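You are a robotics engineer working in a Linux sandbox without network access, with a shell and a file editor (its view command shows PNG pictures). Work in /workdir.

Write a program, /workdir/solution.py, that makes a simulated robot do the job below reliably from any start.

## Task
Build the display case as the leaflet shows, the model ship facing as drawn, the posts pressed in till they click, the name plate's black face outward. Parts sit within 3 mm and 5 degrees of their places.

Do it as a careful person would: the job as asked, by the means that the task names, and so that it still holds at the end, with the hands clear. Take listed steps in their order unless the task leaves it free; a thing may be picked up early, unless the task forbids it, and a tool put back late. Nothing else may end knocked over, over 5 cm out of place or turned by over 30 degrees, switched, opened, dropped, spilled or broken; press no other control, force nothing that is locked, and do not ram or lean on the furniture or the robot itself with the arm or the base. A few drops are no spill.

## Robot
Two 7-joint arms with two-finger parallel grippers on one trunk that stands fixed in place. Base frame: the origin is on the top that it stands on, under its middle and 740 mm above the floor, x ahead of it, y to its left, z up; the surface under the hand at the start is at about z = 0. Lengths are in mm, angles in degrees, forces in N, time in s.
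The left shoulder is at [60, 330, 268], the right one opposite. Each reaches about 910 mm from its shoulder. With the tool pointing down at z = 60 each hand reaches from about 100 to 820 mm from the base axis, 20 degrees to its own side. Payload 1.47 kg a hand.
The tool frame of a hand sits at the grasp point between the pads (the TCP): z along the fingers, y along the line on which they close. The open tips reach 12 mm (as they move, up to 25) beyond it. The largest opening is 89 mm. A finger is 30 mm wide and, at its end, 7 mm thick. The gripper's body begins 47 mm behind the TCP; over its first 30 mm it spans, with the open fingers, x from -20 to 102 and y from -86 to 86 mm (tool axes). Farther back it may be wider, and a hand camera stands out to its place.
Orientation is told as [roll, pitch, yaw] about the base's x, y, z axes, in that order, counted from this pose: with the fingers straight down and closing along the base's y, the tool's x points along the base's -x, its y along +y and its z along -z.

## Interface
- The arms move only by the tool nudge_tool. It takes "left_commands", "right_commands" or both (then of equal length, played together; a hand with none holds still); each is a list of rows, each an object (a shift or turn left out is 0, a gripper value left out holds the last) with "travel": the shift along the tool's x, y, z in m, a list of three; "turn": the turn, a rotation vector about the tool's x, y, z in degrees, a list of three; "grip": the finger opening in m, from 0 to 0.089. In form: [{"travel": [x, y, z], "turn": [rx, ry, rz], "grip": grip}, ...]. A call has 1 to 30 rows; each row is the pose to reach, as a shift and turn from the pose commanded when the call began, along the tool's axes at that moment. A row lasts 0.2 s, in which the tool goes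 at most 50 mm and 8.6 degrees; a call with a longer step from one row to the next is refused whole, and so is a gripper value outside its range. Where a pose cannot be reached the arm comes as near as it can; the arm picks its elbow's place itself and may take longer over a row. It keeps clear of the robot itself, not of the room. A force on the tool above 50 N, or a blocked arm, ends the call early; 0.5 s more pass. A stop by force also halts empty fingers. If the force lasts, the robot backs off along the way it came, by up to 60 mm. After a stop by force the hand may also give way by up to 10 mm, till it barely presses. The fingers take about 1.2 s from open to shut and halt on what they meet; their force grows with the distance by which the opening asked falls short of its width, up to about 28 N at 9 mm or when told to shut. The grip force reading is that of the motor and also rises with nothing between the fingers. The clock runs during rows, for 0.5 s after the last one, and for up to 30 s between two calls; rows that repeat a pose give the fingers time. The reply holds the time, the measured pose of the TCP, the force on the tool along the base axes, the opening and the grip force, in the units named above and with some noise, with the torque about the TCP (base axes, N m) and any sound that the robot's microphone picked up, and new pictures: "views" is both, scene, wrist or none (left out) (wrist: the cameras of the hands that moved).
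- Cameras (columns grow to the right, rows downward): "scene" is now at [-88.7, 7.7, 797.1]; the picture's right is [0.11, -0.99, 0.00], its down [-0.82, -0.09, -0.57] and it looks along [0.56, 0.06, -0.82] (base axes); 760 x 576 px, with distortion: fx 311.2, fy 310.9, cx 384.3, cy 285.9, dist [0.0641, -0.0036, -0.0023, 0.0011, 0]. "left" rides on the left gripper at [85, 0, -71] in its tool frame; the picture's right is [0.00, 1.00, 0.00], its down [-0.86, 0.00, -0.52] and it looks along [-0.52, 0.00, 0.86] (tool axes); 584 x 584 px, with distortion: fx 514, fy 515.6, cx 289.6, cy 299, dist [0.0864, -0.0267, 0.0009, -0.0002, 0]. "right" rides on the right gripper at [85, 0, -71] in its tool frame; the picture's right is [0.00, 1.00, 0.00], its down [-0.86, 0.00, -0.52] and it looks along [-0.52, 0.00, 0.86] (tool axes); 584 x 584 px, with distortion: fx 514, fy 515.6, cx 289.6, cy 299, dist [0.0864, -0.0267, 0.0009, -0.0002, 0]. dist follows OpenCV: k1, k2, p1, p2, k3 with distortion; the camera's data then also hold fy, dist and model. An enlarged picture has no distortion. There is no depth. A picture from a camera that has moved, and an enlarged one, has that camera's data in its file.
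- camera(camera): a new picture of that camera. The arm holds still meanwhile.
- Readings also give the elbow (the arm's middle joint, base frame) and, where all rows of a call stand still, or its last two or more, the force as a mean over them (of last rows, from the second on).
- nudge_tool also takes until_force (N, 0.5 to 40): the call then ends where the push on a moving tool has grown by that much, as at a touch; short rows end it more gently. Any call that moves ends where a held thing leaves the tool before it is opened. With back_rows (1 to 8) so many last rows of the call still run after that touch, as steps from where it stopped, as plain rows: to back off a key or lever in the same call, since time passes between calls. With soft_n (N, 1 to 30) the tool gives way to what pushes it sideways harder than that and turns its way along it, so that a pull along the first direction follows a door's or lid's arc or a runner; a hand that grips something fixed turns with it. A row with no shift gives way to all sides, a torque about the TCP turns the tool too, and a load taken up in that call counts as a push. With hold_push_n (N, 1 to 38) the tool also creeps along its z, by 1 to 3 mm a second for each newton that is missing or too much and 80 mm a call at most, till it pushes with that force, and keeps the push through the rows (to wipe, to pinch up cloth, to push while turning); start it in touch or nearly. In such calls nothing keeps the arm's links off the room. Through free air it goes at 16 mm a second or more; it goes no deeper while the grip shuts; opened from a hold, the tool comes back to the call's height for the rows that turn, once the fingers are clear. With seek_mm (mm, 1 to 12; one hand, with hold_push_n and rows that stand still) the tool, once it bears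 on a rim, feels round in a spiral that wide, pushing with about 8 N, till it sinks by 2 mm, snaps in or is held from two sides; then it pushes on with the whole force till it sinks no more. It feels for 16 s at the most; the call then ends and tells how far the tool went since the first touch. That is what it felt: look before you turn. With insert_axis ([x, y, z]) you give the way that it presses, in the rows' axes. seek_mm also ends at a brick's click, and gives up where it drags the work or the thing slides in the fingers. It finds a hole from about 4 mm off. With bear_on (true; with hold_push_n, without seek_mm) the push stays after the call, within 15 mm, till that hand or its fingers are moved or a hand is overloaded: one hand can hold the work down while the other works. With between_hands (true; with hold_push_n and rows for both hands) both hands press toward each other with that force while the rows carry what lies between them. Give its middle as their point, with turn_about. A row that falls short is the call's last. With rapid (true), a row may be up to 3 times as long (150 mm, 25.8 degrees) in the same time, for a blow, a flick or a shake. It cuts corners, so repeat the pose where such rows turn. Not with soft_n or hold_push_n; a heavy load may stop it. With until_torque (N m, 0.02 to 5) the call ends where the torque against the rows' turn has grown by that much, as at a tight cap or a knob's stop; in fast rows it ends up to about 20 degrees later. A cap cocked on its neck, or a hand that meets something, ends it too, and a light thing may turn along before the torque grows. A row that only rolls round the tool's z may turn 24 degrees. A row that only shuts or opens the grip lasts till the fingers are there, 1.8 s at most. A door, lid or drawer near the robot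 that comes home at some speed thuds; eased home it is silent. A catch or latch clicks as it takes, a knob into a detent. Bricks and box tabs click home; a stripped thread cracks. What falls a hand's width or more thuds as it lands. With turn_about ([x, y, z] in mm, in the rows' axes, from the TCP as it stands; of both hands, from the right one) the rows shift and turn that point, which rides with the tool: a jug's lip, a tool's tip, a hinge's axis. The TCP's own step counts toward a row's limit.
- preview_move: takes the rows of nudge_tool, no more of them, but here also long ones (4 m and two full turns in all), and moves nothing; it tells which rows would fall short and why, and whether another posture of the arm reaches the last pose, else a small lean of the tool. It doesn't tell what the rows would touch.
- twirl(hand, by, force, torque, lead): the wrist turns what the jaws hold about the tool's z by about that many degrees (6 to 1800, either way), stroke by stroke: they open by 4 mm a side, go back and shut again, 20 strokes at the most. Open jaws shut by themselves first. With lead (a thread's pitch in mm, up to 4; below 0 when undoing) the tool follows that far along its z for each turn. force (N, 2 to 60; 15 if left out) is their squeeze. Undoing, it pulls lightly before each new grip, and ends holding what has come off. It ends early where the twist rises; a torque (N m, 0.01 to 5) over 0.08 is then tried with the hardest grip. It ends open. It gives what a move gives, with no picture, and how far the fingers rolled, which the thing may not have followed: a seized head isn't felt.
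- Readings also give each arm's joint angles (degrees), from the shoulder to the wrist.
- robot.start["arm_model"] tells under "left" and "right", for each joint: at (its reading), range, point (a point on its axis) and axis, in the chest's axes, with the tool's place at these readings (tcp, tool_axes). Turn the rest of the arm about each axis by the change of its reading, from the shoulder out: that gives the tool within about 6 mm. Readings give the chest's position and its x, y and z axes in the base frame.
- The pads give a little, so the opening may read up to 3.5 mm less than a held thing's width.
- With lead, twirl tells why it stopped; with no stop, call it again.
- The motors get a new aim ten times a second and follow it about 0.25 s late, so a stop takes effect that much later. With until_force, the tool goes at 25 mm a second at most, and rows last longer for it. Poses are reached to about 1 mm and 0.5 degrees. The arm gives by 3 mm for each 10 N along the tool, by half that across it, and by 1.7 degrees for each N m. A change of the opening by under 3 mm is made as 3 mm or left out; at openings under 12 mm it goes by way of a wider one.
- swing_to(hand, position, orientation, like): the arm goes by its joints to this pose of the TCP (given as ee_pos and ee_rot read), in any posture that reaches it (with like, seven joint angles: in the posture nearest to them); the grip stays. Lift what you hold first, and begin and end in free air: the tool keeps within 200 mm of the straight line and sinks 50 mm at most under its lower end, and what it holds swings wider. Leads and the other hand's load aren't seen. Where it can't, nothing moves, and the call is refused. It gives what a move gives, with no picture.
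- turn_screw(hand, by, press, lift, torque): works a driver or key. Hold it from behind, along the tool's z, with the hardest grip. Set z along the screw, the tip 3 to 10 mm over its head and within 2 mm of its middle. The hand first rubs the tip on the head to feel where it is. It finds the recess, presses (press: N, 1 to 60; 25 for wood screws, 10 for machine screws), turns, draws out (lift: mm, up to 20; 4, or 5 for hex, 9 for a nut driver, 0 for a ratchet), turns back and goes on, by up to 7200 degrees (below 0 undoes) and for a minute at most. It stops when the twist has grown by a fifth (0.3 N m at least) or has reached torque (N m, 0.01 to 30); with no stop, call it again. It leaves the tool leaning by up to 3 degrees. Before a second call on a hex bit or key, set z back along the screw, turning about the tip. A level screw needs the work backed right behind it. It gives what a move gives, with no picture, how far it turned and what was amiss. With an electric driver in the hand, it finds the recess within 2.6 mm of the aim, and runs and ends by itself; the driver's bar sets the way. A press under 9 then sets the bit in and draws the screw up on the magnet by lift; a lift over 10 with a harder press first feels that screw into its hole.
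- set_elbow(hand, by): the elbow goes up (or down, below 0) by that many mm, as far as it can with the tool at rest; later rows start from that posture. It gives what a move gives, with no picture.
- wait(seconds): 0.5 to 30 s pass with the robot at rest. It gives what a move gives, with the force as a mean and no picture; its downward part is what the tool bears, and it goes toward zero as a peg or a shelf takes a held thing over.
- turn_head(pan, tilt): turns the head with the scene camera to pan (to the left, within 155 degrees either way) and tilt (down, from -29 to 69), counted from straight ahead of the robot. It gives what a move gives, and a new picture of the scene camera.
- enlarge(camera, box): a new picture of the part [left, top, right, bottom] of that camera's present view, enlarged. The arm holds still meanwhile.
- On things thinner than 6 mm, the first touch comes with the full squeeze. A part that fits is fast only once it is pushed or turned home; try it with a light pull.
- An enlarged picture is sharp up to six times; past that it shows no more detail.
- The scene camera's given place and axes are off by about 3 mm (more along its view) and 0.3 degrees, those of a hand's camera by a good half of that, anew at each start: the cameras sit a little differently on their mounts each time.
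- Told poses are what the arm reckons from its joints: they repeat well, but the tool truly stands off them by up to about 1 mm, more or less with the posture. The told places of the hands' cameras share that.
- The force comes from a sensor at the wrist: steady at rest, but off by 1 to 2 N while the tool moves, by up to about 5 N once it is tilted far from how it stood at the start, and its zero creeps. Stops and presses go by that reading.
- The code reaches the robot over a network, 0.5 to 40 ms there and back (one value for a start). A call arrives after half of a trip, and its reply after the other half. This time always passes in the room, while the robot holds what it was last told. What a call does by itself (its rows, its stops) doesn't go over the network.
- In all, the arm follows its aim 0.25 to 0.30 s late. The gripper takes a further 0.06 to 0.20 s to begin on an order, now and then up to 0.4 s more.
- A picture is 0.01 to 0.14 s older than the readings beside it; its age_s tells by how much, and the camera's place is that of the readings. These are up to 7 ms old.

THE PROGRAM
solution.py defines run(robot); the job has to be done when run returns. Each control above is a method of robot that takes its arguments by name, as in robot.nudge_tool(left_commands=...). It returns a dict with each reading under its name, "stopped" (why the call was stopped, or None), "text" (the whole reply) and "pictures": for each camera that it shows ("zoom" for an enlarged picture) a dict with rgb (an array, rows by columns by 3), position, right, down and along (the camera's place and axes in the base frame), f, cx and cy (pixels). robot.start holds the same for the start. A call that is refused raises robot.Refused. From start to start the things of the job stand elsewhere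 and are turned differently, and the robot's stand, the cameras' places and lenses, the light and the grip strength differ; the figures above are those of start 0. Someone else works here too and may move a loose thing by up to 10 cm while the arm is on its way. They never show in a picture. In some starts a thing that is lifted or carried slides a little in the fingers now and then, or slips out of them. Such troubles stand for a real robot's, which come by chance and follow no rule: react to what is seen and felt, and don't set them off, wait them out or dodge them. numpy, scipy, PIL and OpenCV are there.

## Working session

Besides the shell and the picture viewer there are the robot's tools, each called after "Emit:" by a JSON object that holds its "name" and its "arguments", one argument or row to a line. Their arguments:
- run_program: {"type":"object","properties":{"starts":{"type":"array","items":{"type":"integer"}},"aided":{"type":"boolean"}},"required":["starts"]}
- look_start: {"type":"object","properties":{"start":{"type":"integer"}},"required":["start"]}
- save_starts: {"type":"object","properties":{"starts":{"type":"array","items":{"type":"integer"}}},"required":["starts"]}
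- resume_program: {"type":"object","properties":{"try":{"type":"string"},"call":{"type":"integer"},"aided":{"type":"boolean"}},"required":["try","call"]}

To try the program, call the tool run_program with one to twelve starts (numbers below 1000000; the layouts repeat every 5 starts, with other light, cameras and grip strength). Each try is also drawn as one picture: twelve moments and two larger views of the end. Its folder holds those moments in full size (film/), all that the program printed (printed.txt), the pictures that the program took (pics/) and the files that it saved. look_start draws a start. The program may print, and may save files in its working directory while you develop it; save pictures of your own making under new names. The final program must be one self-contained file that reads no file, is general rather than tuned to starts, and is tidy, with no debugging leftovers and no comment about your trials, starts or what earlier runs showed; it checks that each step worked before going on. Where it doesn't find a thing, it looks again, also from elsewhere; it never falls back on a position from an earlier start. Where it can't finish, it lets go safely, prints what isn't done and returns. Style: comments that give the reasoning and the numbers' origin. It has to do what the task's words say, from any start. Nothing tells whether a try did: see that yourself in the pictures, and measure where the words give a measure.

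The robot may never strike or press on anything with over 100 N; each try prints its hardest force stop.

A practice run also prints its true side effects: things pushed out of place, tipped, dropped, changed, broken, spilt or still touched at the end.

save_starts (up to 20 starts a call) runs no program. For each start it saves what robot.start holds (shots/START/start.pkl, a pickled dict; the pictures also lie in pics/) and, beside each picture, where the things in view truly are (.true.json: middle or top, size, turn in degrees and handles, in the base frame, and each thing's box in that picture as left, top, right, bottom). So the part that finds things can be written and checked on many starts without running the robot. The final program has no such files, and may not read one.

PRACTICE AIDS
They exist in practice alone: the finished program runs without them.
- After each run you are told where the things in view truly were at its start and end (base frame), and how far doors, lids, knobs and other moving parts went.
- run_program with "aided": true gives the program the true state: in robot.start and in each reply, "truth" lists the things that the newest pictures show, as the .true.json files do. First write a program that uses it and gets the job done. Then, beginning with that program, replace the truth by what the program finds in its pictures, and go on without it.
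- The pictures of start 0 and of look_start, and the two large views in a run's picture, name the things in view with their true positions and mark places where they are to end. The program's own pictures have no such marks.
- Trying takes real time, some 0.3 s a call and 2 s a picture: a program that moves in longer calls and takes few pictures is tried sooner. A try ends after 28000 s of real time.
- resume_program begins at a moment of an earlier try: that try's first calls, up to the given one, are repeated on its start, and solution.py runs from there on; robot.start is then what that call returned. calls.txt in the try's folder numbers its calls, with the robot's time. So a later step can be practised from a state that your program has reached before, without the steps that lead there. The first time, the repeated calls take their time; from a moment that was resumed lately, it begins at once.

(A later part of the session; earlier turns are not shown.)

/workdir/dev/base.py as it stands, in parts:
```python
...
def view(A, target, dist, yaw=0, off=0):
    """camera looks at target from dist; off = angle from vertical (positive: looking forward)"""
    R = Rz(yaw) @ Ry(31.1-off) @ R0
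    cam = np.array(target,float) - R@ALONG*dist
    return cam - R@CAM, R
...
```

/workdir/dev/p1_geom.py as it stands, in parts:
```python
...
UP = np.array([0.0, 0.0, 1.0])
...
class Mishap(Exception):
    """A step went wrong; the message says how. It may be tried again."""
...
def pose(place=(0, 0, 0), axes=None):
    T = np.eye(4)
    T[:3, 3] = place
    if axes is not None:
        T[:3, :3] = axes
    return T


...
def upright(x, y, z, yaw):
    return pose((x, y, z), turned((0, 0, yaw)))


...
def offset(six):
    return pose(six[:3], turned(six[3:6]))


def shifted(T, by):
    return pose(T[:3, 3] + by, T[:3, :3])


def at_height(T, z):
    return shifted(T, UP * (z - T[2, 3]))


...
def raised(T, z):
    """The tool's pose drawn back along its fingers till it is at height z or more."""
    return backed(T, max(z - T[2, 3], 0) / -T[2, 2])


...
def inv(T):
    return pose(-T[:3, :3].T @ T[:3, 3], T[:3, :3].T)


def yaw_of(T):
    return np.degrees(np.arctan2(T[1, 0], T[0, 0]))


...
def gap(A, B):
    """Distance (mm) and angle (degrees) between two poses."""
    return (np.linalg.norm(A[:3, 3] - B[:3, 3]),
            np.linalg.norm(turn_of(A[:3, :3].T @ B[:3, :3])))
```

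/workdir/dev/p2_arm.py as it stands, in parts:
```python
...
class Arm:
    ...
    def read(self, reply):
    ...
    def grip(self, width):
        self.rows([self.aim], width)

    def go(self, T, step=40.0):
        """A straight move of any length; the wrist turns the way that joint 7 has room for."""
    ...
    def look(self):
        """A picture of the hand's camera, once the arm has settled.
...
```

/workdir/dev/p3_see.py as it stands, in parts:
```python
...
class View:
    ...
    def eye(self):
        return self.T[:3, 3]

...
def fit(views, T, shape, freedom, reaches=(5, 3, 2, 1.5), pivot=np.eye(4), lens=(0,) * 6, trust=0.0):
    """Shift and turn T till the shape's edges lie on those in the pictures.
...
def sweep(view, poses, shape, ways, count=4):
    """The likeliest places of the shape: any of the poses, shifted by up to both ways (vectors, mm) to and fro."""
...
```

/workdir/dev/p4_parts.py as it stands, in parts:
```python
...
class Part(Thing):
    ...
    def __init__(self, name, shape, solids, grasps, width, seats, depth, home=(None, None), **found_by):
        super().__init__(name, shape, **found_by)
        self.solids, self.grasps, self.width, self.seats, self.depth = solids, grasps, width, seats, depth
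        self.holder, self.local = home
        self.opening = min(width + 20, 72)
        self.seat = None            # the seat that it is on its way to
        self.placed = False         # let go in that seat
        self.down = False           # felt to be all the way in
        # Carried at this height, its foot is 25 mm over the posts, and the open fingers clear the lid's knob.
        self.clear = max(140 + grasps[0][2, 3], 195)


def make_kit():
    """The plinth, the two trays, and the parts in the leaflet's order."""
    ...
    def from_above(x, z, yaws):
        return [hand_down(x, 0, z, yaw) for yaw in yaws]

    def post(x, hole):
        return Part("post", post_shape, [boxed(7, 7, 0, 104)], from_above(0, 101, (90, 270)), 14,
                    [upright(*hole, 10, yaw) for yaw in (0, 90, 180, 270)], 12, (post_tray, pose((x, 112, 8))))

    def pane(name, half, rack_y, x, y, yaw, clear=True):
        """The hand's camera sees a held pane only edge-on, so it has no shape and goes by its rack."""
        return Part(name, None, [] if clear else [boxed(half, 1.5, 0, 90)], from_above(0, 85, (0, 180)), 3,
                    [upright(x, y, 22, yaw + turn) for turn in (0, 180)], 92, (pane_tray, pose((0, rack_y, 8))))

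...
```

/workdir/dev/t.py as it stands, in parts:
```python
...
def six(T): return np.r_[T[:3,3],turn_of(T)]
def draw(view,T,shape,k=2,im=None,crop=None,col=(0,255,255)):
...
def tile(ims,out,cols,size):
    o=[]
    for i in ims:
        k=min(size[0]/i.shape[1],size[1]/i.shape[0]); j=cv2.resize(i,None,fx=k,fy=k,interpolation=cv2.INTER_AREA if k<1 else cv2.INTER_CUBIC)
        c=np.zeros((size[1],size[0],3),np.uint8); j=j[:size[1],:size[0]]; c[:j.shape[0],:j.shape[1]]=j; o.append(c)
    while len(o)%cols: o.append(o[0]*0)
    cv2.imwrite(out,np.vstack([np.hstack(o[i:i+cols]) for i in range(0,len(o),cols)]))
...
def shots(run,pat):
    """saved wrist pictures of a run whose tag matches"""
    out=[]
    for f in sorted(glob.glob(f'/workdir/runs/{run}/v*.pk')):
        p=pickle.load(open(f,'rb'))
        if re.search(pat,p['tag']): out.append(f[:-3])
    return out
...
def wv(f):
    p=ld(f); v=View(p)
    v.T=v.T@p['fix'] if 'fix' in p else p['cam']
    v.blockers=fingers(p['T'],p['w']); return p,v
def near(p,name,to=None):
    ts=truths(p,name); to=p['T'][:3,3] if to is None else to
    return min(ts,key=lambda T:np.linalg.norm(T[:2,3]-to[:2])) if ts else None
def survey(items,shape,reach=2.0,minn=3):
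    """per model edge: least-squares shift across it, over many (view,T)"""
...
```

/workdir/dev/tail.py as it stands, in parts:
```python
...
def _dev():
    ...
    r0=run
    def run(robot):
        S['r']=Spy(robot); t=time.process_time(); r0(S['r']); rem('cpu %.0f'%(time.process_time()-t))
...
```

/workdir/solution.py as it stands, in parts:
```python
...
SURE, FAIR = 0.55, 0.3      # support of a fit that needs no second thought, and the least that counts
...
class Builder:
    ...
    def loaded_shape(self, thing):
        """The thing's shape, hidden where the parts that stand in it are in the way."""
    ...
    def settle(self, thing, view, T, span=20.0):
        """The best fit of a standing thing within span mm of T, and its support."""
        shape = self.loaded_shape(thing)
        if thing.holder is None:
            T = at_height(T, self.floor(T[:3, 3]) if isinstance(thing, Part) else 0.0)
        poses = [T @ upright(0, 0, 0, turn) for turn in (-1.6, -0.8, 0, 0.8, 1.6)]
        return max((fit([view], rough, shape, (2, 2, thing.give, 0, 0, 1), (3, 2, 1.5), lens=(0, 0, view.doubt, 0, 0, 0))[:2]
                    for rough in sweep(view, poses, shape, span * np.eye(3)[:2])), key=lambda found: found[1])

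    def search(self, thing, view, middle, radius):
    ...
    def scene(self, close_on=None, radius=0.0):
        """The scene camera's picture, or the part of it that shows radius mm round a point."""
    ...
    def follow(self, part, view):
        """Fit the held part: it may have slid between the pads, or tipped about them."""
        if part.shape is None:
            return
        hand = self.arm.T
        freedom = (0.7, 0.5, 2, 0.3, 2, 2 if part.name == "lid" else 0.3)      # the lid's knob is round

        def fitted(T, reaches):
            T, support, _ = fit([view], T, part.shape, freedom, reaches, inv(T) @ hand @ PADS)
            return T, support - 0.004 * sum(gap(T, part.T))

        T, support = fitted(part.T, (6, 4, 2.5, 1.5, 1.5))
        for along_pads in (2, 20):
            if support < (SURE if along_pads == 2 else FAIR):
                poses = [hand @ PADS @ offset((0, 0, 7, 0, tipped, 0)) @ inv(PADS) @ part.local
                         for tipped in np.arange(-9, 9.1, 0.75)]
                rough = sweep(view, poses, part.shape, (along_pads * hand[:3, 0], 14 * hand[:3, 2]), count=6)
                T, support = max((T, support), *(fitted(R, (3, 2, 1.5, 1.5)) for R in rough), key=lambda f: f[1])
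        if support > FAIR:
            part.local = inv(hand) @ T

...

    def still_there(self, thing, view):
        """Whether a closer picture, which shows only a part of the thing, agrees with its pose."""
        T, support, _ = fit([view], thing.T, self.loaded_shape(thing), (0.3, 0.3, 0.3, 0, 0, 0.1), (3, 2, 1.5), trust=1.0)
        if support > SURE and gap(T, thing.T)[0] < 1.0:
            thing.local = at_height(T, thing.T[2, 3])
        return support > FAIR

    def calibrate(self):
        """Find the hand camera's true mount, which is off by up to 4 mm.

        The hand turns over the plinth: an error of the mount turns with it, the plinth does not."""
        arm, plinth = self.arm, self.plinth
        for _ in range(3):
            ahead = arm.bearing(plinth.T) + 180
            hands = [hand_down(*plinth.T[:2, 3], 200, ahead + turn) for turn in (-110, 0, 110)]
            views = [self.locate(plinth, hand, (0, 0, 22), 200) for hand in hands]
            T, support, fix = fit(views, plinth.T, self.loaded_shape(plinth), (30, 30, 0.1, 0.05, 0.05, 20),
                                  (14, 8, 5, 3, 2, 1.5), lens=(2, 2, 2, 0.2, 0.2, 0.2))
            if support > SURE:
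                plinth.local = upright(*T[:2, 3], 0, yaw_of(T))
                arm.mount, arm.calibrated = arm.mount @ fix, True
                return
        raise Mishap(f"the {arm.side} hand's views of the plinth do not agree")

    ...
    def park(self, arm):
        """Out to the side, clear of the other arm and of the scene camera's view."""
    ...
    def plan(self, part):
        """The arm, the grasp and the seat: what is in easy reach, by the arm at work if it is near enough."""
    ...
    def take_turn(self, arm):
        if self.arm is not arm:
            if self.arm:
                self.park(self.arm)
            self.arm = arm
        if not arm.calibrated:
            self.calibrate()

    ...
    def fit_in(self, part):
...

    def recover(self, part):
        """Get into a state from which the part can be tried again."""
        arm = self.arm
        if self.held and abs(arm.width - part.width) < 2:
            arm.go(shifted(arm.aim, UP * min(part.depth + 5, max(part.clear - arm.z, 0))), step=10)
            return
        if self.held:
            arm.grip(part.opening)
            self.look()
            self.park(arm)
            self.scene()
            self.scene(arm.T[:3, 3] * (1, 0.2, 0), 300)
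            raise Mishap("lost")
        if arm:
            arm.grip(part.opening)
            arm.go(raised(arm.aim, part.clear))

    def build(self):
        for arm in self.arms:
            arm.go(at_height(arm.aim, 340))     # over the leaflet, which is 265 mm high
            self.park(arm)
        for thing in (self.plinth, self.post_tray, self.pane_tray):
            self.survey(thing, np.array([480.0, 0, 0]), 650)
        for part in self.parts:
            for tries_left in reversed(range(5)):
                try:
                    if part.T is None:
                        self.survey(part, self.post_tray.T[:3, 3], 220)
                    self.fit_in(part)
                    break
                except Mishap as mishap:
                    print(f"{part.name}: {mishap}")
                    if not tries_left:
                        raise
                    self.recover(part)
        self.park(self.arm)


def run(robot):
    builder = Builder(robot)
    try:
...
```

```bash
cd /workdir; dev/sm 014; dev/lg runs/014_start13 . 210 | tail -16;  dev/lg runs/014_start12 '^#' 120 | sed -n '/carry lid/,$p' | head -34
```

```text
014_start11 380 calls; low: fit still_there=0.18 fit inspect=0.50 settle name=0.49
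  @301 insert wide pane short 7.3
014_start12 466 calls; low: fit still_there=0.31 settle post=0.43
  @58 insert ship short 4.3
  @89 slide post [0.1, 0.4, 18.2] [0.2, 1.2, -0.0] 0.26 best 0.63
  @373 cal: the plinth is not seen clearly
  @397 cal: the plinth is not seen clearly
  @420 cal: the plinth is not seen clearly
  @443 cal: the plinth is not seen clearly
014_start13 348 calls; low: fit still_there=0.32
  @90 slide post [-0.8, 0.0, 1.8] [0.0, 0.6, 0.0] 0.52 best 0.62
  @118 slide post [0.6, 0.1, -1.8] [-0.0, -0.5, 0.0] 0.55 best 0.57
  @122 slide post [-0.6, 0.0, 2.4] [0.0, 0.1, 0.0] 0.26 best 0.63
  @148 slide post [1.1, 0.1, 14.0] [0.0, 0.2, 0.0] 0.19 best 0.66
  @154 insert post short 3.7
  @257 insert narrow pane short 12.4
  @340 pick lid: stopped in row 6 (left hand): the held thing left the tool; the commanded pose is now the measured one
  @343 slide lid [-0.6, 0.3, 19.7] [-0.1, 0.1, 0.0] 0.03 best 0.74
014_start14 394 calls; low: 
  @228 insert star backdrop short 3.8
  @384 insert name plate short 3.2
014_start15 397 calls; low: settle plinth=0.47 fit still_there=0.14 settle post=0.54 follow name=0.52
  @84 slide post [-0.6, -0.1, 1.9] [0.1, 0.8, -0.0] 0.50 best 0.63
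  @161 slide post [-0.6, 0.2, 1.8] [-0.1, 0.8, -0.0] 0.48 best 0.62
337 l  n=1 [0.3,1.1,4.3] | p=[438.0,262.8,82.7] r=[0.0,-0.1,179.3] F=[0.1,-0.1,0.0] M=[0.02,0.03,-0.01] w=42.1 gf=0.1  
338 l {'until_force': 8} n=8 [-0.1,-0.1,39.9] | p=[437.4,262.5,42.2] r=[0.0,-0.1,179.3] F=[0.2,0.1,0.0] M=[-0.01,0.03,-0.01] w=42.1 gf=0.1  
339 l  n=1 [0.0,0.0,0.0] g=0.0 | p=[437.7,262.5,42.8] r=[0.0,0.3,179.3] F=[0.5,-0.4,0.0] M=[0.13,-0.02,-0.04] w=22.1 gf=27.5  
340 l  n=6 [-0.0,0.0,-20.0] | p=[438.2,262.6,62.9] r=[0.0,0.4,179.3] F=[0.3,-0.1,-0.1] M=[0.03,0.05,0.0] w=0.0 gf=13.2 stopped in row 6 (left hand): the held thing left the tool; the commanded pose is now the m
#  MISHAP stopped in row 6 (left hand): the held thing left the tool; the commanded pose is now the measured one
# recover lid
341 l  n=1 [0.0,0.0,0.0] g=0.042 | p=[438.3,262.6,62.8] r=[0.0,0.4,179.3] F=[0.1,-0.1,-0.2] M=[0.02,0.03,0.0] w=41.6 gf=0.0  
342 wait l {'seconds': 0.8} | p=[438.3,262.6,62.8] r=[0.0,0.4,179.3] F=[0.1,-0.1,-0.2] M=[0.04,0.03,0.0] w=41.6 gf=0.1  
343 camera {'camera': 'left'} 
#  follow lid [-0.6,0.3,19.7] [-0.1,0.1,0.0] 0.03 best 0.74
344 l  n=7 [0.0,0.0,-137.1] | p=[437.6,262.9,200.5] r=[-0.1,0.5,179.4] F=[0.3,-0.3,-0.1] M=[0.06,0.05,-0.01] w=41.6 gf=0.0  
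345 l  n=9 [11.5,-157.3,-129.5] | p=[449.8,419.7,329.6] r=[0.0,0.0,179.9] F=[0.5,-0.6,0.1] M=[0.13,0.08,-0.01] w=41.6 gf=0.0  
346 camera {'camera': 'scene'} 
347 camera {'camera': 'scene'} 
348 enlarge {'camera': 'scene','box': [257,202,473,418]} 
#  cpu 62
# carry lid
#  follow lid [-0.3,0.6,-0.2] [0.1,0.2,-0.1] 0.65 best 0.65
#  settle plinth [0.4,0.5,0.0,0.0] 0.91
#  follow lid [0.1,0.1,-0.0] [0.1,0.0,0.1] 0.73 best 0.73
#  fit still_there [-0.1,-0.2,0.0,0.0,0.0,0.0] 0.64
# insert lid
#  short 0.6
# inspect lid
#  settle plinth [0.2,0.0,0.0,0.0] 0.91
#  settle lid [0.0,-0.2,0.0,-0.0] 0.69
#  fit inspect [0.0,0.1,0.1,0.4,0.1,0.1] 0.82
# cal
#  settle plinth [-0.4,-0.9,0.0,-0.2] 0.89
#  settle plinth [-16.3,1.9,0.0,0.0] 0.69
#  settle plinth [18.2,-0.3,0.0,-0.0] 0.88
#  settle plinth [-19.4,0.6,0.0,-0.0] 0.68
#  settle plinth [19.4,-0.5,0.0,0.0] 0.87
#  settle plinth [-19.1,0.3,0.0,-0.0] 0.65
#  MISHAP the plinth is not seen clearly
# recover name plate
# cal
#  settle plinth [17.3,-2.6,0.0,-0.1] 0.66
#  settle plinth [0.0,0.3,0.0,0.1] 0.78
#  settle plinth [-16.0,2.2,0.0,0.0] 0.67
#  settle plinth [17.8,-0.1,0.0,-0.0] 0.88
#  settle plinth [-18.6,-0.0,0.0,0.0] 0.66
#  settle plinth [18.7,-0.2,0.0,0.0] 0.88
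#  settle plinth [-19.2,0.6,0.0,-0.0] 0.68
#  MISHAP the plinth is not seen clearly
# recover name plate
# cal
#  settle plinth [17.5,-2.5,0.0,-0.1] 0.62
#  settle plinth [-0.2,-0.0,0.0,0.1] 0.86
#  settle plinth [-16.0,2.0,0.0,0.0] 0.66
```

```bash
cd /workdir; for r in 11 12 13 14 15; do echo $r $(awk '/^# [a-z]/{tag=$2"_"$3} /^[0-9]/{n=$1} /fit still_there/{if($NF<0.6) print n":"tag"="$NF}' runs/014_start$r/log.txt); done; cat > /tmp/a.py <<'E'
exec(open('/workdir/dev/t.py').read())
B=Builder.__new__(Builder); B.plinth,B.post_tray,B.pane_tray,B.parts=make_kit()
def load(p):
    th=[B.plinth,B.post_tray,B.pane_tray,*B.parts]
    W=[p['world'][t.name+str(i)] for i,t in enumerate(th)]
    for t,T in zip(th[:3],W): t.local=T
    for t,T in zip(th[3:],W[3:]):
        t.holder,t.local=None,T
        if T is None: continue
        for h in th[:3]:
            L=inv(h.T)@T
            if (np.abs(L[:2,3])<h.top[:2]).all() and T[2,3]<(110 if t.name=='lid' else 23) and not (h is not B.plinth and t.name in('ship','lid')): t.holder,t.local=h,L
ims=[]
fs=shots('014_start12','cal')[3:6]
for f in fs:
    p,v=wv(f); load(p); v.doubt=3
    Tt=near(p,'plinth'); sh=B.loaded_shape(B.plinth)
    T,s,_=fit([v],Tt,sh,(3,3,0,0,0,1),lens=(0,0,3,0,0,0)); print(f,six(T),s)
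    ims.append(draw(v,T,sh,k=1))
tile(ims,'/tmp/o.png',3,(584,584))
E
python3 /tmp/a.py; sed -n '/^def load/,/^ims=/p' /tmp/a.py | sed '$d' >> dev/t.py
```

```text
11 54:carry_ship=0.53 85:carry_post=0.18 242:carry_narrow=0.48
12 54:carry_ship=0.52 165:carry_post=0.53 195:carry_post=0.31 240:pick_narrow=0.41 267:pick_narrow=0.57 280:carry_narrow=0.50 294:pick_wide=0.56
13 59:carry_ship=0.50 182:carry_post=0.32
14
15 115:carry_post=0.14 123:carry_post=0.14 161:carry_post=0.52 192:carry_post=0.36 353:carry_lid=0.58
/workdir/runs/014_start12/v354 [446.18 124.47   0.     0.     0.    73.61] 0.8571287497341923
/workdir/runs/014_start12/v358 [444.85 126.65   0.     0.     0.    73.72] 0.5749328669915892
/workdir/runs/014_start12/v362 [445.16 126.74   0.     0.     0.    73.65] 0.8750000000440087
```

View /tmp/o.png

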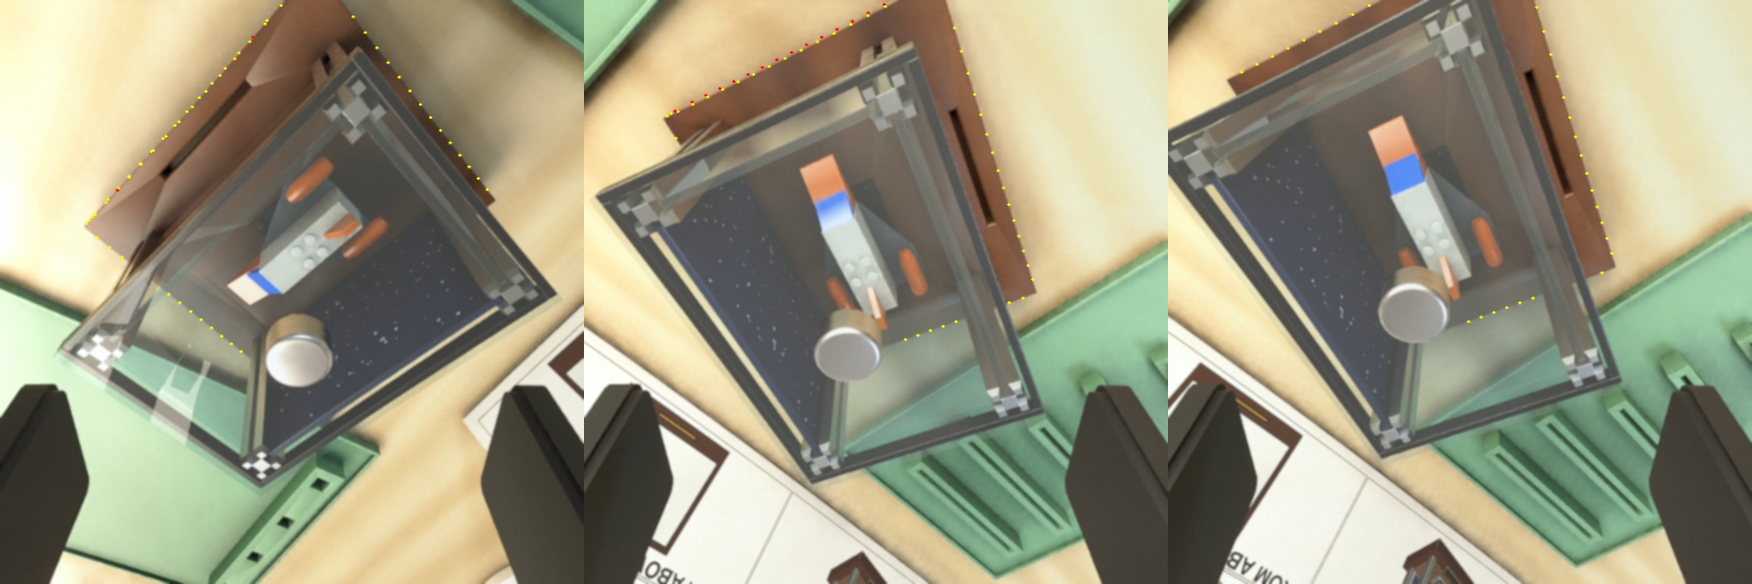

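```bash
cd /workdir; python3 - <<'E'
f='dev/p4_parts.py'; s=open(f).read()
s=s.replace("from_above(0, 101, (90, 270))","from_above(0, 92, (90, 270))").replace("from_above(0, 85, (0, 180))","from_above(0, 78, (0, 180))")
s=s.replace("self.holder, self.local = home\n","self.home = self.holder, self.local = home\n")
s=s.replace("""        # Carried at this height, its foot is 25 mm over the posts, and the open fingers clear the lid's knob.
        self.clear = max(140 + grasps[0][2, 3], 195)""","""        # Carried at this height, its foot clears the posts by 35 mm (a slide may take 20 of them),
        # and the open fingers clear the lid's knob.
        self.clear = max(149 + grasps[0][2, 3], 195)""")
open(f,'w').write(s)
f='dev/p5_job.py'; s=open(f).read()
s=s.replace("""        return max((fit([view], rough, shape, (2, 2, thing.give, 0, 0, 1), (3, 2, 1.5), lens=(0, 0, view.doubt, 0, 0, 0))[:2]
                    for rough in sweep(view, poses, shape, span * np.eye(3)[:2])), key=lambda found: found[1])
""","""        fits = [fit([view], rough, shape, (2, 2, thing.give, 0, 0, 1), (3, 2, 1.5), lens=(0, 0, view.doubt, 0, 0, 0))[:2]
                for rough in (T, *sweep(view, poses, shape, span * np.eye(3)[:2]))]
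        return max(fits, key=lambda found: found[1] - 0.008 * gap(found[0], T)[0])     # in doubt, the nearer one
""")
old=s[s.index("    def still_there("):s.index("    def calibrate(")]
new='''    def still_there(self, thing, view):
        """Whether a closer picture, which shows only a part of the thing, agrees with its pose."""
        shape = self.loaded_shape(thing)
        T, support, _ = fit([view], thing.T, shape, (0.3, 0.3, 0.3, 0, 0, 0.1), (3, 2, 1.5), trust=1.0)
        if support > SURE and gap(T, thing.T)[0] < 1.0:
            thing.local = at_height(T, thing.T[2, 3])
            return True
        return fit([view], thing.T, shape, (0.8, 0.8, 0.8, 0, 0, 0.2), (6, 4, 2.5), trust=1.0)[1] > FAIR

'''
s=s.replace(old,new)
s=s.replace("offset((0, 0, 7, 0, tipped, 0))","offset((0, 0, 9, 0, tipped, 0))").replace("14 * hand[:3, 2]","17 * hand[:3, 2]")
s=s.replace("return T, support - 0.004 * sum(gap(T, part.T))","return T, support - 0.003 * sum(gap(T, part.T))")
old=s[s.index("    def recover("):s.index("def run(")]
new='''    def recover(self, part):
        """Get into a state from which the part can be tried again."""
        arm = self.arm
        if self.held and abs(arm.width - part.width) < 2:
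            arm.go(shifted(arm.aim, UP * min(part.depth + 5, max(part.clear - arm.z, 0))), step=10)
            return
        if self.held:
            last = part.T
            rack, place = part.home
            if rack is None:
                part.holder, part.local = None, upright(*last[:2, 3], 0, yaw_of(last))
            elif np.linalg.norm((last - rack.T @ place)[:2, 3]) < 5:
                part.holder, part.local = part.home
            else:
                arm.grip(part.opening)
                self.look()
                part.holder = None
                self.park(arm)
                self.scene(last[:3, 3] * (1, 1, 0), 300)
                raise Mishap("lost")
        if arm:
            arm.grip(part.opening)
            arm.go(raised(arm.aim, part.clear))

    def build(self):
        for arm in self.arms:
            arm.go(at_height(arm.aim, 340))     # over the leaflet, which is 265 mm high
            self.park(arm)
        for thing in (self.plinth, self.post_tray, self.pane_tray):
            self.survey(thing, np.array([480.0, 0, 0]), 650)
        for part in self.parts:
            if part.T is None:
                self.survey(part, self.post_tray.T[:3, 3], 220)
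        # Each hand that has work to do is calibrated while the plinth is bare; the first to work goes last.
        needed = [self.plan(part)[0] for part in self.parts]
        for arm in sorted(set(needed), key=needed.index, reverse=True):
            self.take_turn(arm)
        for part in self.parts:
            for tries_left in reversed(range(5)):
                try:
                    self.fit_in(part)
                    break
                except Mishap as mishap:
                    print(f"{part.name}: {mishap}")
                    if not tries_left:
                        raise
                    self.recover(part)
        self.park(self.arm)


'''
s=s.replace(old,new)
open(f,'w').write(s)
E
dev/mk
```

```text
(no output)
```

Emit:
{"name": "run_program", "arguments": {
  "starts": [12,13,16,17,18,19,20,21,22,23],
  "aided": true
}}

```text
start 12: the program ran to its end; ended at 603 s after 399 calls; force stops 0; side effects: none; picture: runs/015_start12/film.png
truly, at the start (base frame, mm): plinth middle [447.0, 121.0, 11.0], turned 74.0 degrees; star backdrop middle [350.0, -102.0, 53.0], turned 91.0 degrees; wide pane middle [393.0, -102.0, 53.0], turned 91.0 degrees; narrow pane middle [436.0, -101.0, 53.0], turned 91.0 degrees; narrow pane middle [479.0, -101.0, 53.0], turned 91.0 degrees; name plate middle [522.0, -100.0, 20.0], turned 91.0 degrees; model ship middle [526.0, 362.0, 35.0], turned 89.0 degrees; case lid middle [418.0, 362.0, 20.0], turned 89.0 degrees; corner post middle [322.0, 291.0, 60.0], turned 89.0 degrees; corner post middle [322.0, 339.0, 60.0], turned 89.0 degrees; corner post middle [323.0, 387.0, 60.0], turned 89.0 degrees; corner post middle [323.0, 435.0, 60.0], turned 89.0 degrees; pane tray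 middle [435.0, -101.0, 11.0], turned 91.0 degrees; post tray middle [434.0, 362.0, 10.0], turned 89.0 degrees; display case leaflet middle [165.0, -9.0, 133.0], turned 90.0 degrees
truly, at the end (base frame, mm): plinth middle [444.0, 129.0, 11.0], turned 72.0 degrees; star backdrop middle [398.0, 144.0, 67.0], turned 71.0 degrees; wide pane middle [478.0, 117.0, 67.0], turned 72.0 degrees; narrow pane middle [458.0, 189.0, 67.0], turned 161.0 degrees; narrow pane middle [418.0, 72.0, 67.0], turned 161.0 degrees; name plate middle [498.0, 111.0, 26.0], turned 72.0 degrees; model ship middle [439.0, 132.0, 46.0], turned 72.0 degrees; case lid middle [438.0, 131.0, 122.0], turned 71.0 degrees; corner post middle [378.0, 85.0, 62.0], turned 72.0 degrees; corner post middle [418.0, 203.0, 62.0], turned 71.0 degrees; corner post middle [458.0, 59.0, 62.0], turned 72.0 degrees; corner post middle [497.0, 176.0, 62.0], turned 72.0 degrees; post tray middle [434.0, 362.0, 10.0], turned 89.0 degrees

start 13: the program ran to its end; ended at 550 s after 377 calls; force stops 0; side effects: none; picture: runs/015_start13/film.png
truly, at the start (base frame, mm): plinth middle [408.0, 36.0, 11.0], turned 96.0 degrees; star backdrop middle [361.0, -203.0, 53.0], turned 88.0 degrees; wide pane middle [404.0, -205.0, 53.0], turned 88.0 degrees; narrow pane middle [447.0, -207.0, 53.0], turned 88.0 degrees; narrow pane middle [490.0, -209.0, 53.0], turned 88.0 degrees; name plate middle [533.0, -210.0, 20.0], turned 88.0 degrees; model ship middle [546.0, 263.0, 35.0], turned 89.0 degrees; case lid middle [438.0, 263.0, 20.0], turned 89.0 degrees; corner post middle [341.0, 192.0, 60.0], turned 89.0 degrees; corner post middle [341.0, 240.0, 60.0], turned 89.0 degrees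; corner post middle [342.0, 288.0, 60.0], turned 89.0 degrees; corner post middle [342.0, 336.0, 60.0], turned 89.0 degrees; pane tray middle [446.0, -207.0, 11.0], turned 88.0 degrees; display case leaflet middle [178.0, 38.0, 133.0], turned 95.0 degrees; post tray middle [454.0, 263.0, 10.0], turned 89.0 degrees
truly, at the end (base frame, mm): plinth middle [404.0, 45.0, 11.0], turned 98.0 degrees; star backdrop middle [356.0, 39.0, 67.0], turned 98.0 degrees; wide pane middle [458.0, -207.0, 23.0], turned 89.0 degrees; narrow pane middle [388.0, 106.0, 67.0], turned 8.0 degrees; narrow pane middle [406.0, -17.0, 67.0], turned 8.0 degrees; name plate middle [533.0, -210.0, 20.0], turned 88.0 degrees; model ship middle [397.0, 46.0, 46.0], turned 98.0 degrees; case lid middle [437.0, 263.0, 20.0], turned 89.0 degrees; corner post middle [364.0, -23.0, 62.0], turned 8.0 degrees; corner post middle [347.0, 100.0, 62.0], turned 8.0 degrees; corner post middle [447.0, -11.0, 62.0], turned 8.0 degrees; corner post middle [430.0, 112.0, 62.0], turned 98.0 degrees; pane tray middle [446.0, -207.0, 11.0], turned 88.0 degrees; display case leaflet middle [178.0, 38.0, 133.0], turned 95.0 degrees; post tray middle [453.0, 263.0, 10.0], turned 89.0 degrees
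wide pane: stopped in row 6 (right hand): the held thing left the tool; the commanded pose is now the measured one
wide pane: the fingers closed to 0.0 mm, not on the wide pane
wide pane: the fingers closed to 0.0 mm, not on the wide pane
wide pane: the fingers closed to 0.0 mm, not on the wide pane
wide pane: the fingers closed to 0.0 mm, not on the wide pane
Not done: the fingers closed to 0.0 mm, not on the wide pane

start 16: the program ran to its end; ended at 568 s after 391 calls; force stops 0; side effects: none; picture: runs/015_start16/film.png
truly, at the start (base frame, mm): plinth middle [480.0, 190.0, 11.0], turned 42.0 degrees; star backdrop middle [194.0, 50.0, 53.0], turned 56.0 degrees; wide pane middle [230.0, 26.0, 53.0], turned 56.0 degrees; narrow pane middle [265.0, 2.0, 53.0], turned 56.0 degrees; narrow pane middle [301.0, -22.0, 53.0], turned 56.0 degrees; name plate middle [337.0, -46.0, 20.0], turned 56.0 degrees; model ship middle [699.0, 302.0, 35.0], turned 48.0 degrees; case lid middle [619.0, 373.0, 20.0], turned 48.0 degrees; corner post middle [499.0, 384.0, 60.0], turned 48.0 degrees; corner post middle [531.0, 420.0, 60.0], turned 48.0 degrees; corner post middle [564.0, 456.0, 60.0], turned 48.0 degrees; corner post middle [596.0, 491.0, 60.0], turned 48.0 degrees; display case leaflet middle [322.0, 489.0, 133.0], turned 55.0 degrees; post tray middle [630.0, 363.0, 10.0], turned 48.0 degrees; pane tray middle [265.0, 2.0, 11.0], turned 56.0 degrees
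truly, at the end (base frame, mm): plinth middle [480.0, 190.0, 11.0], turned 42.0 degrees; star backdrop middle [447.0, 227.0, 67.0], turned -138.0 degrees; wide pane middle [503.0, 164.0, 67.0], turned -138.0 degrees; narrow pane middle [522.0, 237.0, 67.0], turned 132.0 degrees; narrow pane middle [429.0, 155.0, 67.0], turned 132.0 degrees; name plate middle [517.0, 149.0, 26.0], turned 42.0 degrees; model ship middle [476.0, 196.0, 46.0], turned 42.0 degrees; case lid middle [476.0, 196.0, 122.0], turned 42.0 degrees; corner post middle [401.0, 186.0, 62.0], turned 42.0 degrees; corner post middle [493.0, 268.0, 62.0], turned 42.0 degrees; corner post middle [457.0, 123.0, 62.0], turned 42.0 degrees; corner post middle [549.0, 206.0, 62.0], turned 42.0 degrees; display case leaflet middle [322.0, 489.0, 133.0], turned 55.0 degrees; post tray middle [630.0, 363.0, 10.0], turned 48.0 degrees
ship: the ship is not where it was
ship: the left hand cannot reach [746. 373. 225.]

start 17: the program ran to its end; ended at 538 s after 381 calls; force stops 0; side effects: none; picture: runs/015_start17/film.png
truly, at the start (base frame, mm): plinth middle [447.0, 121.0, 11.0], turned 74.0 degrees; star backdrop middle [350.0, -102.0, 53.0], turned 91.0 degrees; wide pane middle [393.0, -102.0, 53.0], turned 91.0 degrees; narrow pane middle [436.0, -101.0, 53.0], turned 91.0 degrees; narrow pane middle [479.0, -101.0, 53.0], turned 91.0 degrees; name plate middle [522.0, -100.0, 20.0], turned 91.0 degrees; model ship middle [526.0, 363.0, 35.0], turned 89.0 degrees; case lid middle [418.0, 363.0, 20.0], turned 89.0 degrees; corner post middle [322.0, 292.0, 60.0], turned 89.0 degrees; corner post middle [322.0, 340.0, 60.0], turned 89.0 degrees; corner post middle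 [323.0, 388.0, 60.0], turned 89.0 degrees; corner post middle [323.0, 435.0, 60.0], turned 89.0 degrees; pane tray middle [435.0, -101.0, 11.0], turned 91.0 degrees; post tray middle [434.0, 362.0, 10.0], turned 89.0 degrees; display case leaflet middle [165.0, -9.0, 133.0], turned 90.0 degrees
truly, at the end (base frame, mm): plinth middle [447.0, 121.0, 11.0], turned 74.0 degrees; star backdrop middle [400.0, 134.0, 67.0], turned 74.0 degrees; wide pane middle [481.0, 112.0, 67.0], turned 74.0 degrees; narrow pane middle [457.0, 182.0, 67.0], turned 164.0 degrees; narrow pane middle [424.0, 63.0, 67.0], turned 164.0 degrees; name plate middle [501.0, 106.0, 26.0], turned 75.0 degrees; model ship middle [441.0, 124.0, 46.0], turned 74.0 degrees; case lid middle [441.0, 123.0, 122.0], turned 74.0 degrees; corner post middle [383.0, 75.0, 62.0], turned 74.0 degrees; corner post middle [417.0, 194.0, 62.0], turned 74.0 degrees; corner post middle [464.0, 52.0, 62.0], turned 74.0 degrees; corner post middle [498.0, 171.0, 62.0], turned 74.0 degrees; post tray middle [434.0, 362.0, 10.0], turned 89.0 degrees
name plate: stopped in row 7 (right hand): the arm was blocked (upper arm on something outside); the commanded pose is now the measured one

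start 18: the program ran to its end; ended at 599 s after 413 calls; force stops 0; side effects: none; picture: runs/015_start18/film.png
truly, at the start (base frame, mm): plinth middle [408.0, 36.0, 11.0], turned 96.0 degrees; star backdrop middle [361.0, -203.0, 53.0], turned 88.0 degrees; wide pane middle [404.0, -205.0, 53.0], turned 88.0 degrees; narrow pane middle [447.0, -207.0, 53.0], turned 88.0 degrees; narrow pane middle [490.0, -209.0, 53.0], turned 88.0 degrees; name plate middle [533.0, -210.0, 20.0], turned 88.0 degrees; model ship middle [546.0, 263.0, 35.0], turned 89.0 degrees; case lid middle [438.0, 263.0, 20.0], turned 89.0 degrees; corner post middle [341.0, 192.0, 60.0], turned 89.0 degrees; corner post middle [341.0, 240.0, 60.0], turned 89.0 degrees; corner post middle [342.0, 288.0, 60.0], turned 89.0 degrees; corner post middle [342.0, 336.0, 60.0], turned 89.0 degrees; post tray middle [454.0, 263.0, 10.0], turned 89.0 degrees; pane tray middle [446.0, -207.0, 11.0], turned 88.0 degrees; display case leaflet middle [178.0, 38.0, 133.0], turned 95.0 degrees
truly, at the end (base frame, mm): plinth middle [409.0, 35.0, 11.0], turned 97.0 degrees; star backdrop middle [360.0, 30.0, 67.0], turned 97.0 degrees; wide pane middle [444.0, 39.0, 67.0], turned 97.0 degrees; narrow pane middle [395.0, 96.0, 67.0], turned 7.0 degrees; narrow pane middle [409.0, -26.0, 67.0], turned 7.0 degrees; name plate middle [465.0, 42.0, 26.0], turned 96.0 degrees; model ship middle [402.0, 35.0, 46.0], turned 97.0 degrees; case lid middle [402.0, 35.0, 122.0], turned 96.0 degrees; corner post middle [367.0, -32.0, 62.0], turned 7.0 degrees; corner post middle [353.0, 91.0, 62.0], turned 7.0 degrees; corner post middle [451.0, -22.0, 62.0], turned 7.0 degrees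; corner post middle [436.0, 101.0, 62.0], turned 97.0 degrees; post tray middle [453.0, 263.0, 10.0], turned 89.0 degrees; pane tray middle [446.0, -207.0, 11.0], turned 88.0 degrees
ship: the ship is not where it was

start 19: the program ran to its end; ended at 686 s after 436 calls; force stops 0; side effects: none; picture: runs/015_start19/film.png
truly, at the start (base frame, mm): plinth middle [395.0, -6.0, 11.0], turned 93.0 degrees; star backdrop middle [359.0, -216.0, 53.0], turned 86.0 degrees; wide pane middle [401.0, -219.0, 53.0], turned 86.0 degrees; narrow pane middle [444.0, -222.0, 53.0], turned 86.0 degrees; narrow pane middle [487.0, -225.0, 53.0], turned 86.0 degrees; name plate middle [530.0, -228.0, 20.0], turned 86.0 degrees; model ship middle [520.0, 249.0, 35.0], turned 85.0 degrees; case lid middle [412.0, 257.0, 20.0], turned 85.0 degrees; corner post middle [311.0, 193.0, 60.0], turned 85.0 degrees; corner post middle [315.0, 241.0, 60.0], turned 85.0 degrees; corner post middle [319.0, 289.0, 60.0], turned 85.0 degrees; corner post middle [322.0, 337.0, 60.0], turned 85.0 degrees; post tray middle [428.0, 256.0, 10.0], turned 85.0 degrees; pane tray middle [443.0, -222.0, 11.0], turned 86.0 degrees; display case leaflet middle [164.0, -40.0, 133.0], turned 90.0 degrees
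truly, at the end (base frame, mm): plinth middle [392.0, -4.0, 11.0], turned 94.0 degrees; star backdrop middle [343.0, -8.0, 67.0], turned 94.0 degrees; wide pane middle [426.0, -2.0, 67.0], turned 94.0 degrees; narrow pane middle [380.0, 57.0, 67.0], turned 4.0 degrees; narrow pane middle [389.0, -66.0, 67.0], turned 4.0 degrees; name plate middle [530.0, -228.0, 20.0], turned 86.0 degrees; model ship middle [385.0, -3.0, 46.0], turned 94.0 degrees; case lid middle [398.0, -7.0, 125.0], turned 101.0 degrees; corner post middle [347.0, -70.0, 62.0], turned 4.0 degrees; corner post middle [338.0, 54.0, 62.0], turned 4.0 degrees; corner post middle [431.0, -63.0, 62.0], turned 4.0 degrees; corner post middle [422.0, 60.0, 62.0], turned 94.0 degrees; display case leaflet middle [164.0, -40.0, 133.0], turned 90.0 degrees; pane tray middle [443.0, -222.0, 11.0], turned 86.0 degrees; post tray middle [428.0, 256.0, 10.0], turned 85.0 degrees
lid: the lid stops 8 mm over its seat
lid: the lid stops 3 mm over its seat
lid: the lid is not seen in its seat
lid: the lid is not where it was
lid: the lid is not where it was
Not done: the lid is not where it was

start 20: the program ran to its end; ended at 573 s after 397 calls; force stops 0; side effects: none; picture: runs/015_start20/film.png
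truly, at the start (base frame, mm): plinth middle [438.0, 8.0, 11.0], turned 95.0 degrees; star backdrop middle [359.0, -219.0, 53.0], turned 93.0 degrees; wide pane middle [402.0, -217.0, 53.0], turned 93.0 degrees; narrow pane middle [445.0, -214.0, 53.0], turned 93.0 degrees; narrow pane middle [488.0, -212.0, 53.0], turned 93.0 degrees; name plate middle [531.0, -210.0, 20.0], turned 93.0 degrees; model ship middle [546.0, 260.0, 35.0], turned 87.0 degrees; case lid middle [438.0, 265.0, 20.0], turned 87.0 degrees; corner post middle [338.0, 199.0, 60.0], turned 87.0 degrees; corner post middle [340.0, 247.0, 60.0], turned 87.0 degrees; corner post middle [343.0, 295.0, 60.0], turned 87.0 degrees; corner post middle [346.0, 343.0, 60.0], turned 87.0 degrees; post tray middle [454.0, 264.0, 10.0], turned 87.0 degrees; display case leaflet middle [188.0, 60.0, 133.0], turned 90.0 degrees; pane tray middle [444.0, -214.0, 11.0], turned 93.0 degrees
truly, at the end (base frame, mm): plinth middle [438.0, 9.0, 11.0], turned 95.0 degrees; star backdrop middle [390.0, 4.0, 67.0], turned 95.0 degrees; wide pane middle [473.0, 11.0, 67.0], turned 95.0 degrees; narrow pane middle [425.0, 70.0, 67.0], turned 5.0 degrees; narrow pane middle [437.0, -53.0, 67.0], turned 5.0 degrees; name plate middle [494.0, 14.0, 26.0], turned 95.0 degrees; model ship middle [431.0, 9.0, 46.0], turned 95.0 degrees; case lid middle [432.0, 8.0, 122.0], turned 95.0 degrees; corner post middle [395.0, -57.0, 62.0], turned 5.0 degrees; corner post middle [384.0, 66.0, 62.0], turned 95.0 degrees; corner post middle [479.0, -50.0, 62.0], turned 5.0 degrees; corner post middle [468.0, 73.0, 62.0], turned 95.0 degrees; pane tray middle [444.0, -214.0, 11.0], turned 93.0 degrees; post tray middle [454.0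, 264.0, 10.0], turned 87.0 degrees; display case leaflet middle [188.0, 60.0, 133.0], turned 90.0 degrees
name plate: the right hand cannot reach [574.  20. 225.]
name plate: the right hand cannot reach [574.  20. 225.]
name plate: the right hand cannot reach [574.  20. 225.]
name plate: the right hand cannot reach [574.  20. 225.]
name plate: the right hand cannot reach [574.  20. 225.]
Not done: the right hand cannot reach [574.  20. 225.]

start 21: the program ran to its end; ended at 569 s after 392 calls; force stops 0; side effects: none; picture: runs/015_start21/film.png
truly, at the start (base frame, mm): plinth middle [480.0, 190.0, 11.0], turned 42.0 degrees; star backdrop middle [194.0, 50.0, 53.0], turned 56.0 degrees; wide pane middle [230.0, 26.0, 53.0], turned 56.0 degrees; narrow pane middle [265.0, 2.0, 53.0], turned 56.0 degrees; narrow pane middle [301.0, -22.0, 53.0], turned 56.0 degrees; name plate middle [337.0, -46.0, 20.0], turned 56.0 degrees; model ship middle [699.0, 302.0, 35.0], turned 48.0 degrees; case lid middle [619.0, 373.0, 20.0], turned 48.0 degrees; corner post middle [499.0, 384.0, 60.0], turned 48.0 degrees; corner post middle [531.0, 420.0, 60.0], turned 48.0 degrees; corner post middle [564.0, 456.0, 60.0], turned 48.0 degrees; corner post middle [596.0, 491.0, 60.0], turned 48.0 degrees; display case leaflet middle [322.0, 489.0, 133.0], turned 55.0 degrees; post tray middle [630.0, 363.0, 10.0], turned 48.0 degrees; pane tray middle [265.0, 2.0, 11.0], turned 56.0 degrees
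truly, at the end (base frame, mm): plinth middle [487.0, 197.0, 11.0], turned 42.0 degrees; star backdrop middle [454.0, 233.0, 67.0], turned -138.0 degrees; wide pane middle [510.0, 171.0, 67.0], turned -138.0 degrees; narrow pane middle [528.0, 243.0, 67.0], turned 132.0 degrees; narrow pane middle [436.0, 160.0, 67.0], turned 132.0 degrees; name plate middle [524.0, 155.0, 26.0], turned 42.0 degrees; model ship middle [482.0, 203.0, 46.0], turned 42.0 degrees; case lid middle [483.0, 202.0, 122.0], turned 42.0 degrees; corner post middle [408.0, 192.0, 62.0], turned 42.0 degrees; corner post middle [500.0, 275.0, 62.0], turned 42.0 degrees; corner post middle [464.0, 129.0, 62.0], turned 42.0 degrees; corner post middle [556.0, 212.0, 62.0], turned 42.0 degrees; display case leaflet middle [322.0, 489.0, 133.0], turned 55.0 degrees; post tray middle [630.0, 363.0, 10.0], turned 48.0 degrees

start 22: the program ran to its end; ended at 576 s after 388 calls; force stops 0; side effects: none; picture: runs/015_start22/film.png
truly, at the start (base frame, mm): plinth middle [447.0, 121.0, 11.0], turned 74.0 degrees; star backdrop middle [350.0, -102.0, 53.0], turned 91.0 degrees; wide pane middle [393.0, -102.0, 53.0], turned 91.0 degrees; narrow pane middle [436.0, -101.0, 53.0], turned 91.0 degrees; narrow pane middle [479.0, -101.0, 53.0], turned 91.0 degrees; name plate middle [522.0, -100.0, 20.0], turned 91.0 degrees; model ship middle [526.0, 362.0, 35.0], turned 89.0 degrees; case lid middle [418.0, 362.0, 20.0], turned 89.0 degrees; corner post middle [322.0, 291.0, 60.0], turned 89.0 degrees; corner post middle [322.0, 339.0, 60.0], turned 89.0 degrees; corner post middle [323.0, 387.0, 60.0], turned 89.0 degrees; corner post middle [323.0, 435.0, 60.0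], turned 89.0 degrees; pane tray middle [435.0, -101.0, 11.0], turned 91.0 degrees; display case leaflet middle [165.0, -9.0, 133.0], turned 90.0 degrees; post tray middle [434.0, 362.0, 10.0], turned 89.0 degrees
truly, at the end (base frame, mm): plinth middle [432.0, 128.0, 11.0], turned 76.0 degrees; star backdrop middle [385.0, 140.0, 67.0], turned 76.0 degrees; wide pane middle [466.0, 119.0, 67.0], turned 76.0 degrees; narrow pane middle [441.0, 189.0, 67.0], turned 166.0 degrees; narrow pane middle [410.0, 69.0, 67.0], turned 166.0 degrees; name plate middle [487.0, 114.0, 26.0], turned 75.0 degrees; model ship middle [426.0, 131.0, 46.0], turned 76.0 degrees; case lid middle [426.0, 129.0, 122.0], turned 76.0 degrees; corner post middle [369.0, 80.0, 62.0], turned 75.0 degrees; corner post middle [400.0, 200.0, 62.0], turned 75.0 degrees; corner post middle [451.0, 59.0, 62.0], turned 75.0 degrees; corner post middle [481.0, 179.0, 62.0], turned 76.0 degrees; post tray middle [434.0, 362.0, 10.0], turned 89.0 degrees

start 23: the program ran to its end; ended at 572 s after 401 calls; force stops 0; side effects: none; picture: runs/015_start23/film.png
truly, at the start (base frame, mm): plinth middle [408.0, 36.0, 11.0], turned 96.0 degrees; star backdrop middle [361.0, -203.0, 53.0], turned 88.0 degrees; wide pane middle [404.0, -205.0, 53.0], turned 88.0 degrees; narrow pane middle [447.0, -207.0, 53.0], turned 88.0 degrees; narrow pane middle [490.0, -209.0, 53.0], turned 88.0 degrees; name plate middle [533.0, -210.0, 20.0], turned 88.0 degrees; model ship middle [546.0, 263.0, 35.0], turned 89.0 degrees; case lid middle [438.0, 263.0, 20.0], turned 89.0 degrees; corner post middle [341.0, 192.0, 60.0], turned 89.0 degrees; corner post middle [341.0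, 240.0, 60.0], turned 89.0 degrees; corner post middle [342.0, 288.0, 60.0], turned 89.0 degrees; corner post middle [342.0, 336.0, 60.0], turned 89.0 degrees; pane tray middle [446.0, -207.0, 11.0], turned 88.0 degrees; post tray middle [454.0, 263.0, 10.0], turned 89.0 degrees; display case leaflet middle [178.0, 38.0, 133.0], turned 95.0 degrees
truly, at the end (base frame, mm): plinth middle [408.0, 37.0, 11.0], turned 96.0 degrees; star backdrop middle [359.0, 31.0, 67.0], turned 96.0 degrees; wide pane middle [442.0, 40.0, 67.0], turned 96.0 degrees; narrow pane middle [394.0, 98.0, 67.0], turned 6.0 degrees; narrow pane middle [408.0, -26.0, 67.0], turned 6.0 degrees; name plate middle [464.0, 43.0, 26.0], turned 96.0 degrees; model ship middle [401.0, 37.0, 46.0], turned 96.0 degrees; case lid middle [401.0, 35.0, 122.0], turned 96.0 degrees; corner post middle [366.0, -30.0, 62.0], turned 6.0 degrees; corner post middle [352.0, 93.0, 62.0], turned 6.0 degrees; corner post middle [449.0, -21.0, 62.0], turned 6.0 degrees; corner post middle [436.0, 102.0, 62.0], turned 96.0 degrees; post tray middle [453.0, 263.0, 10.0], turned 89.0 degrees; pane tray middle [446.0, -207.0, 11.0], turned 88.0 degrees
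```

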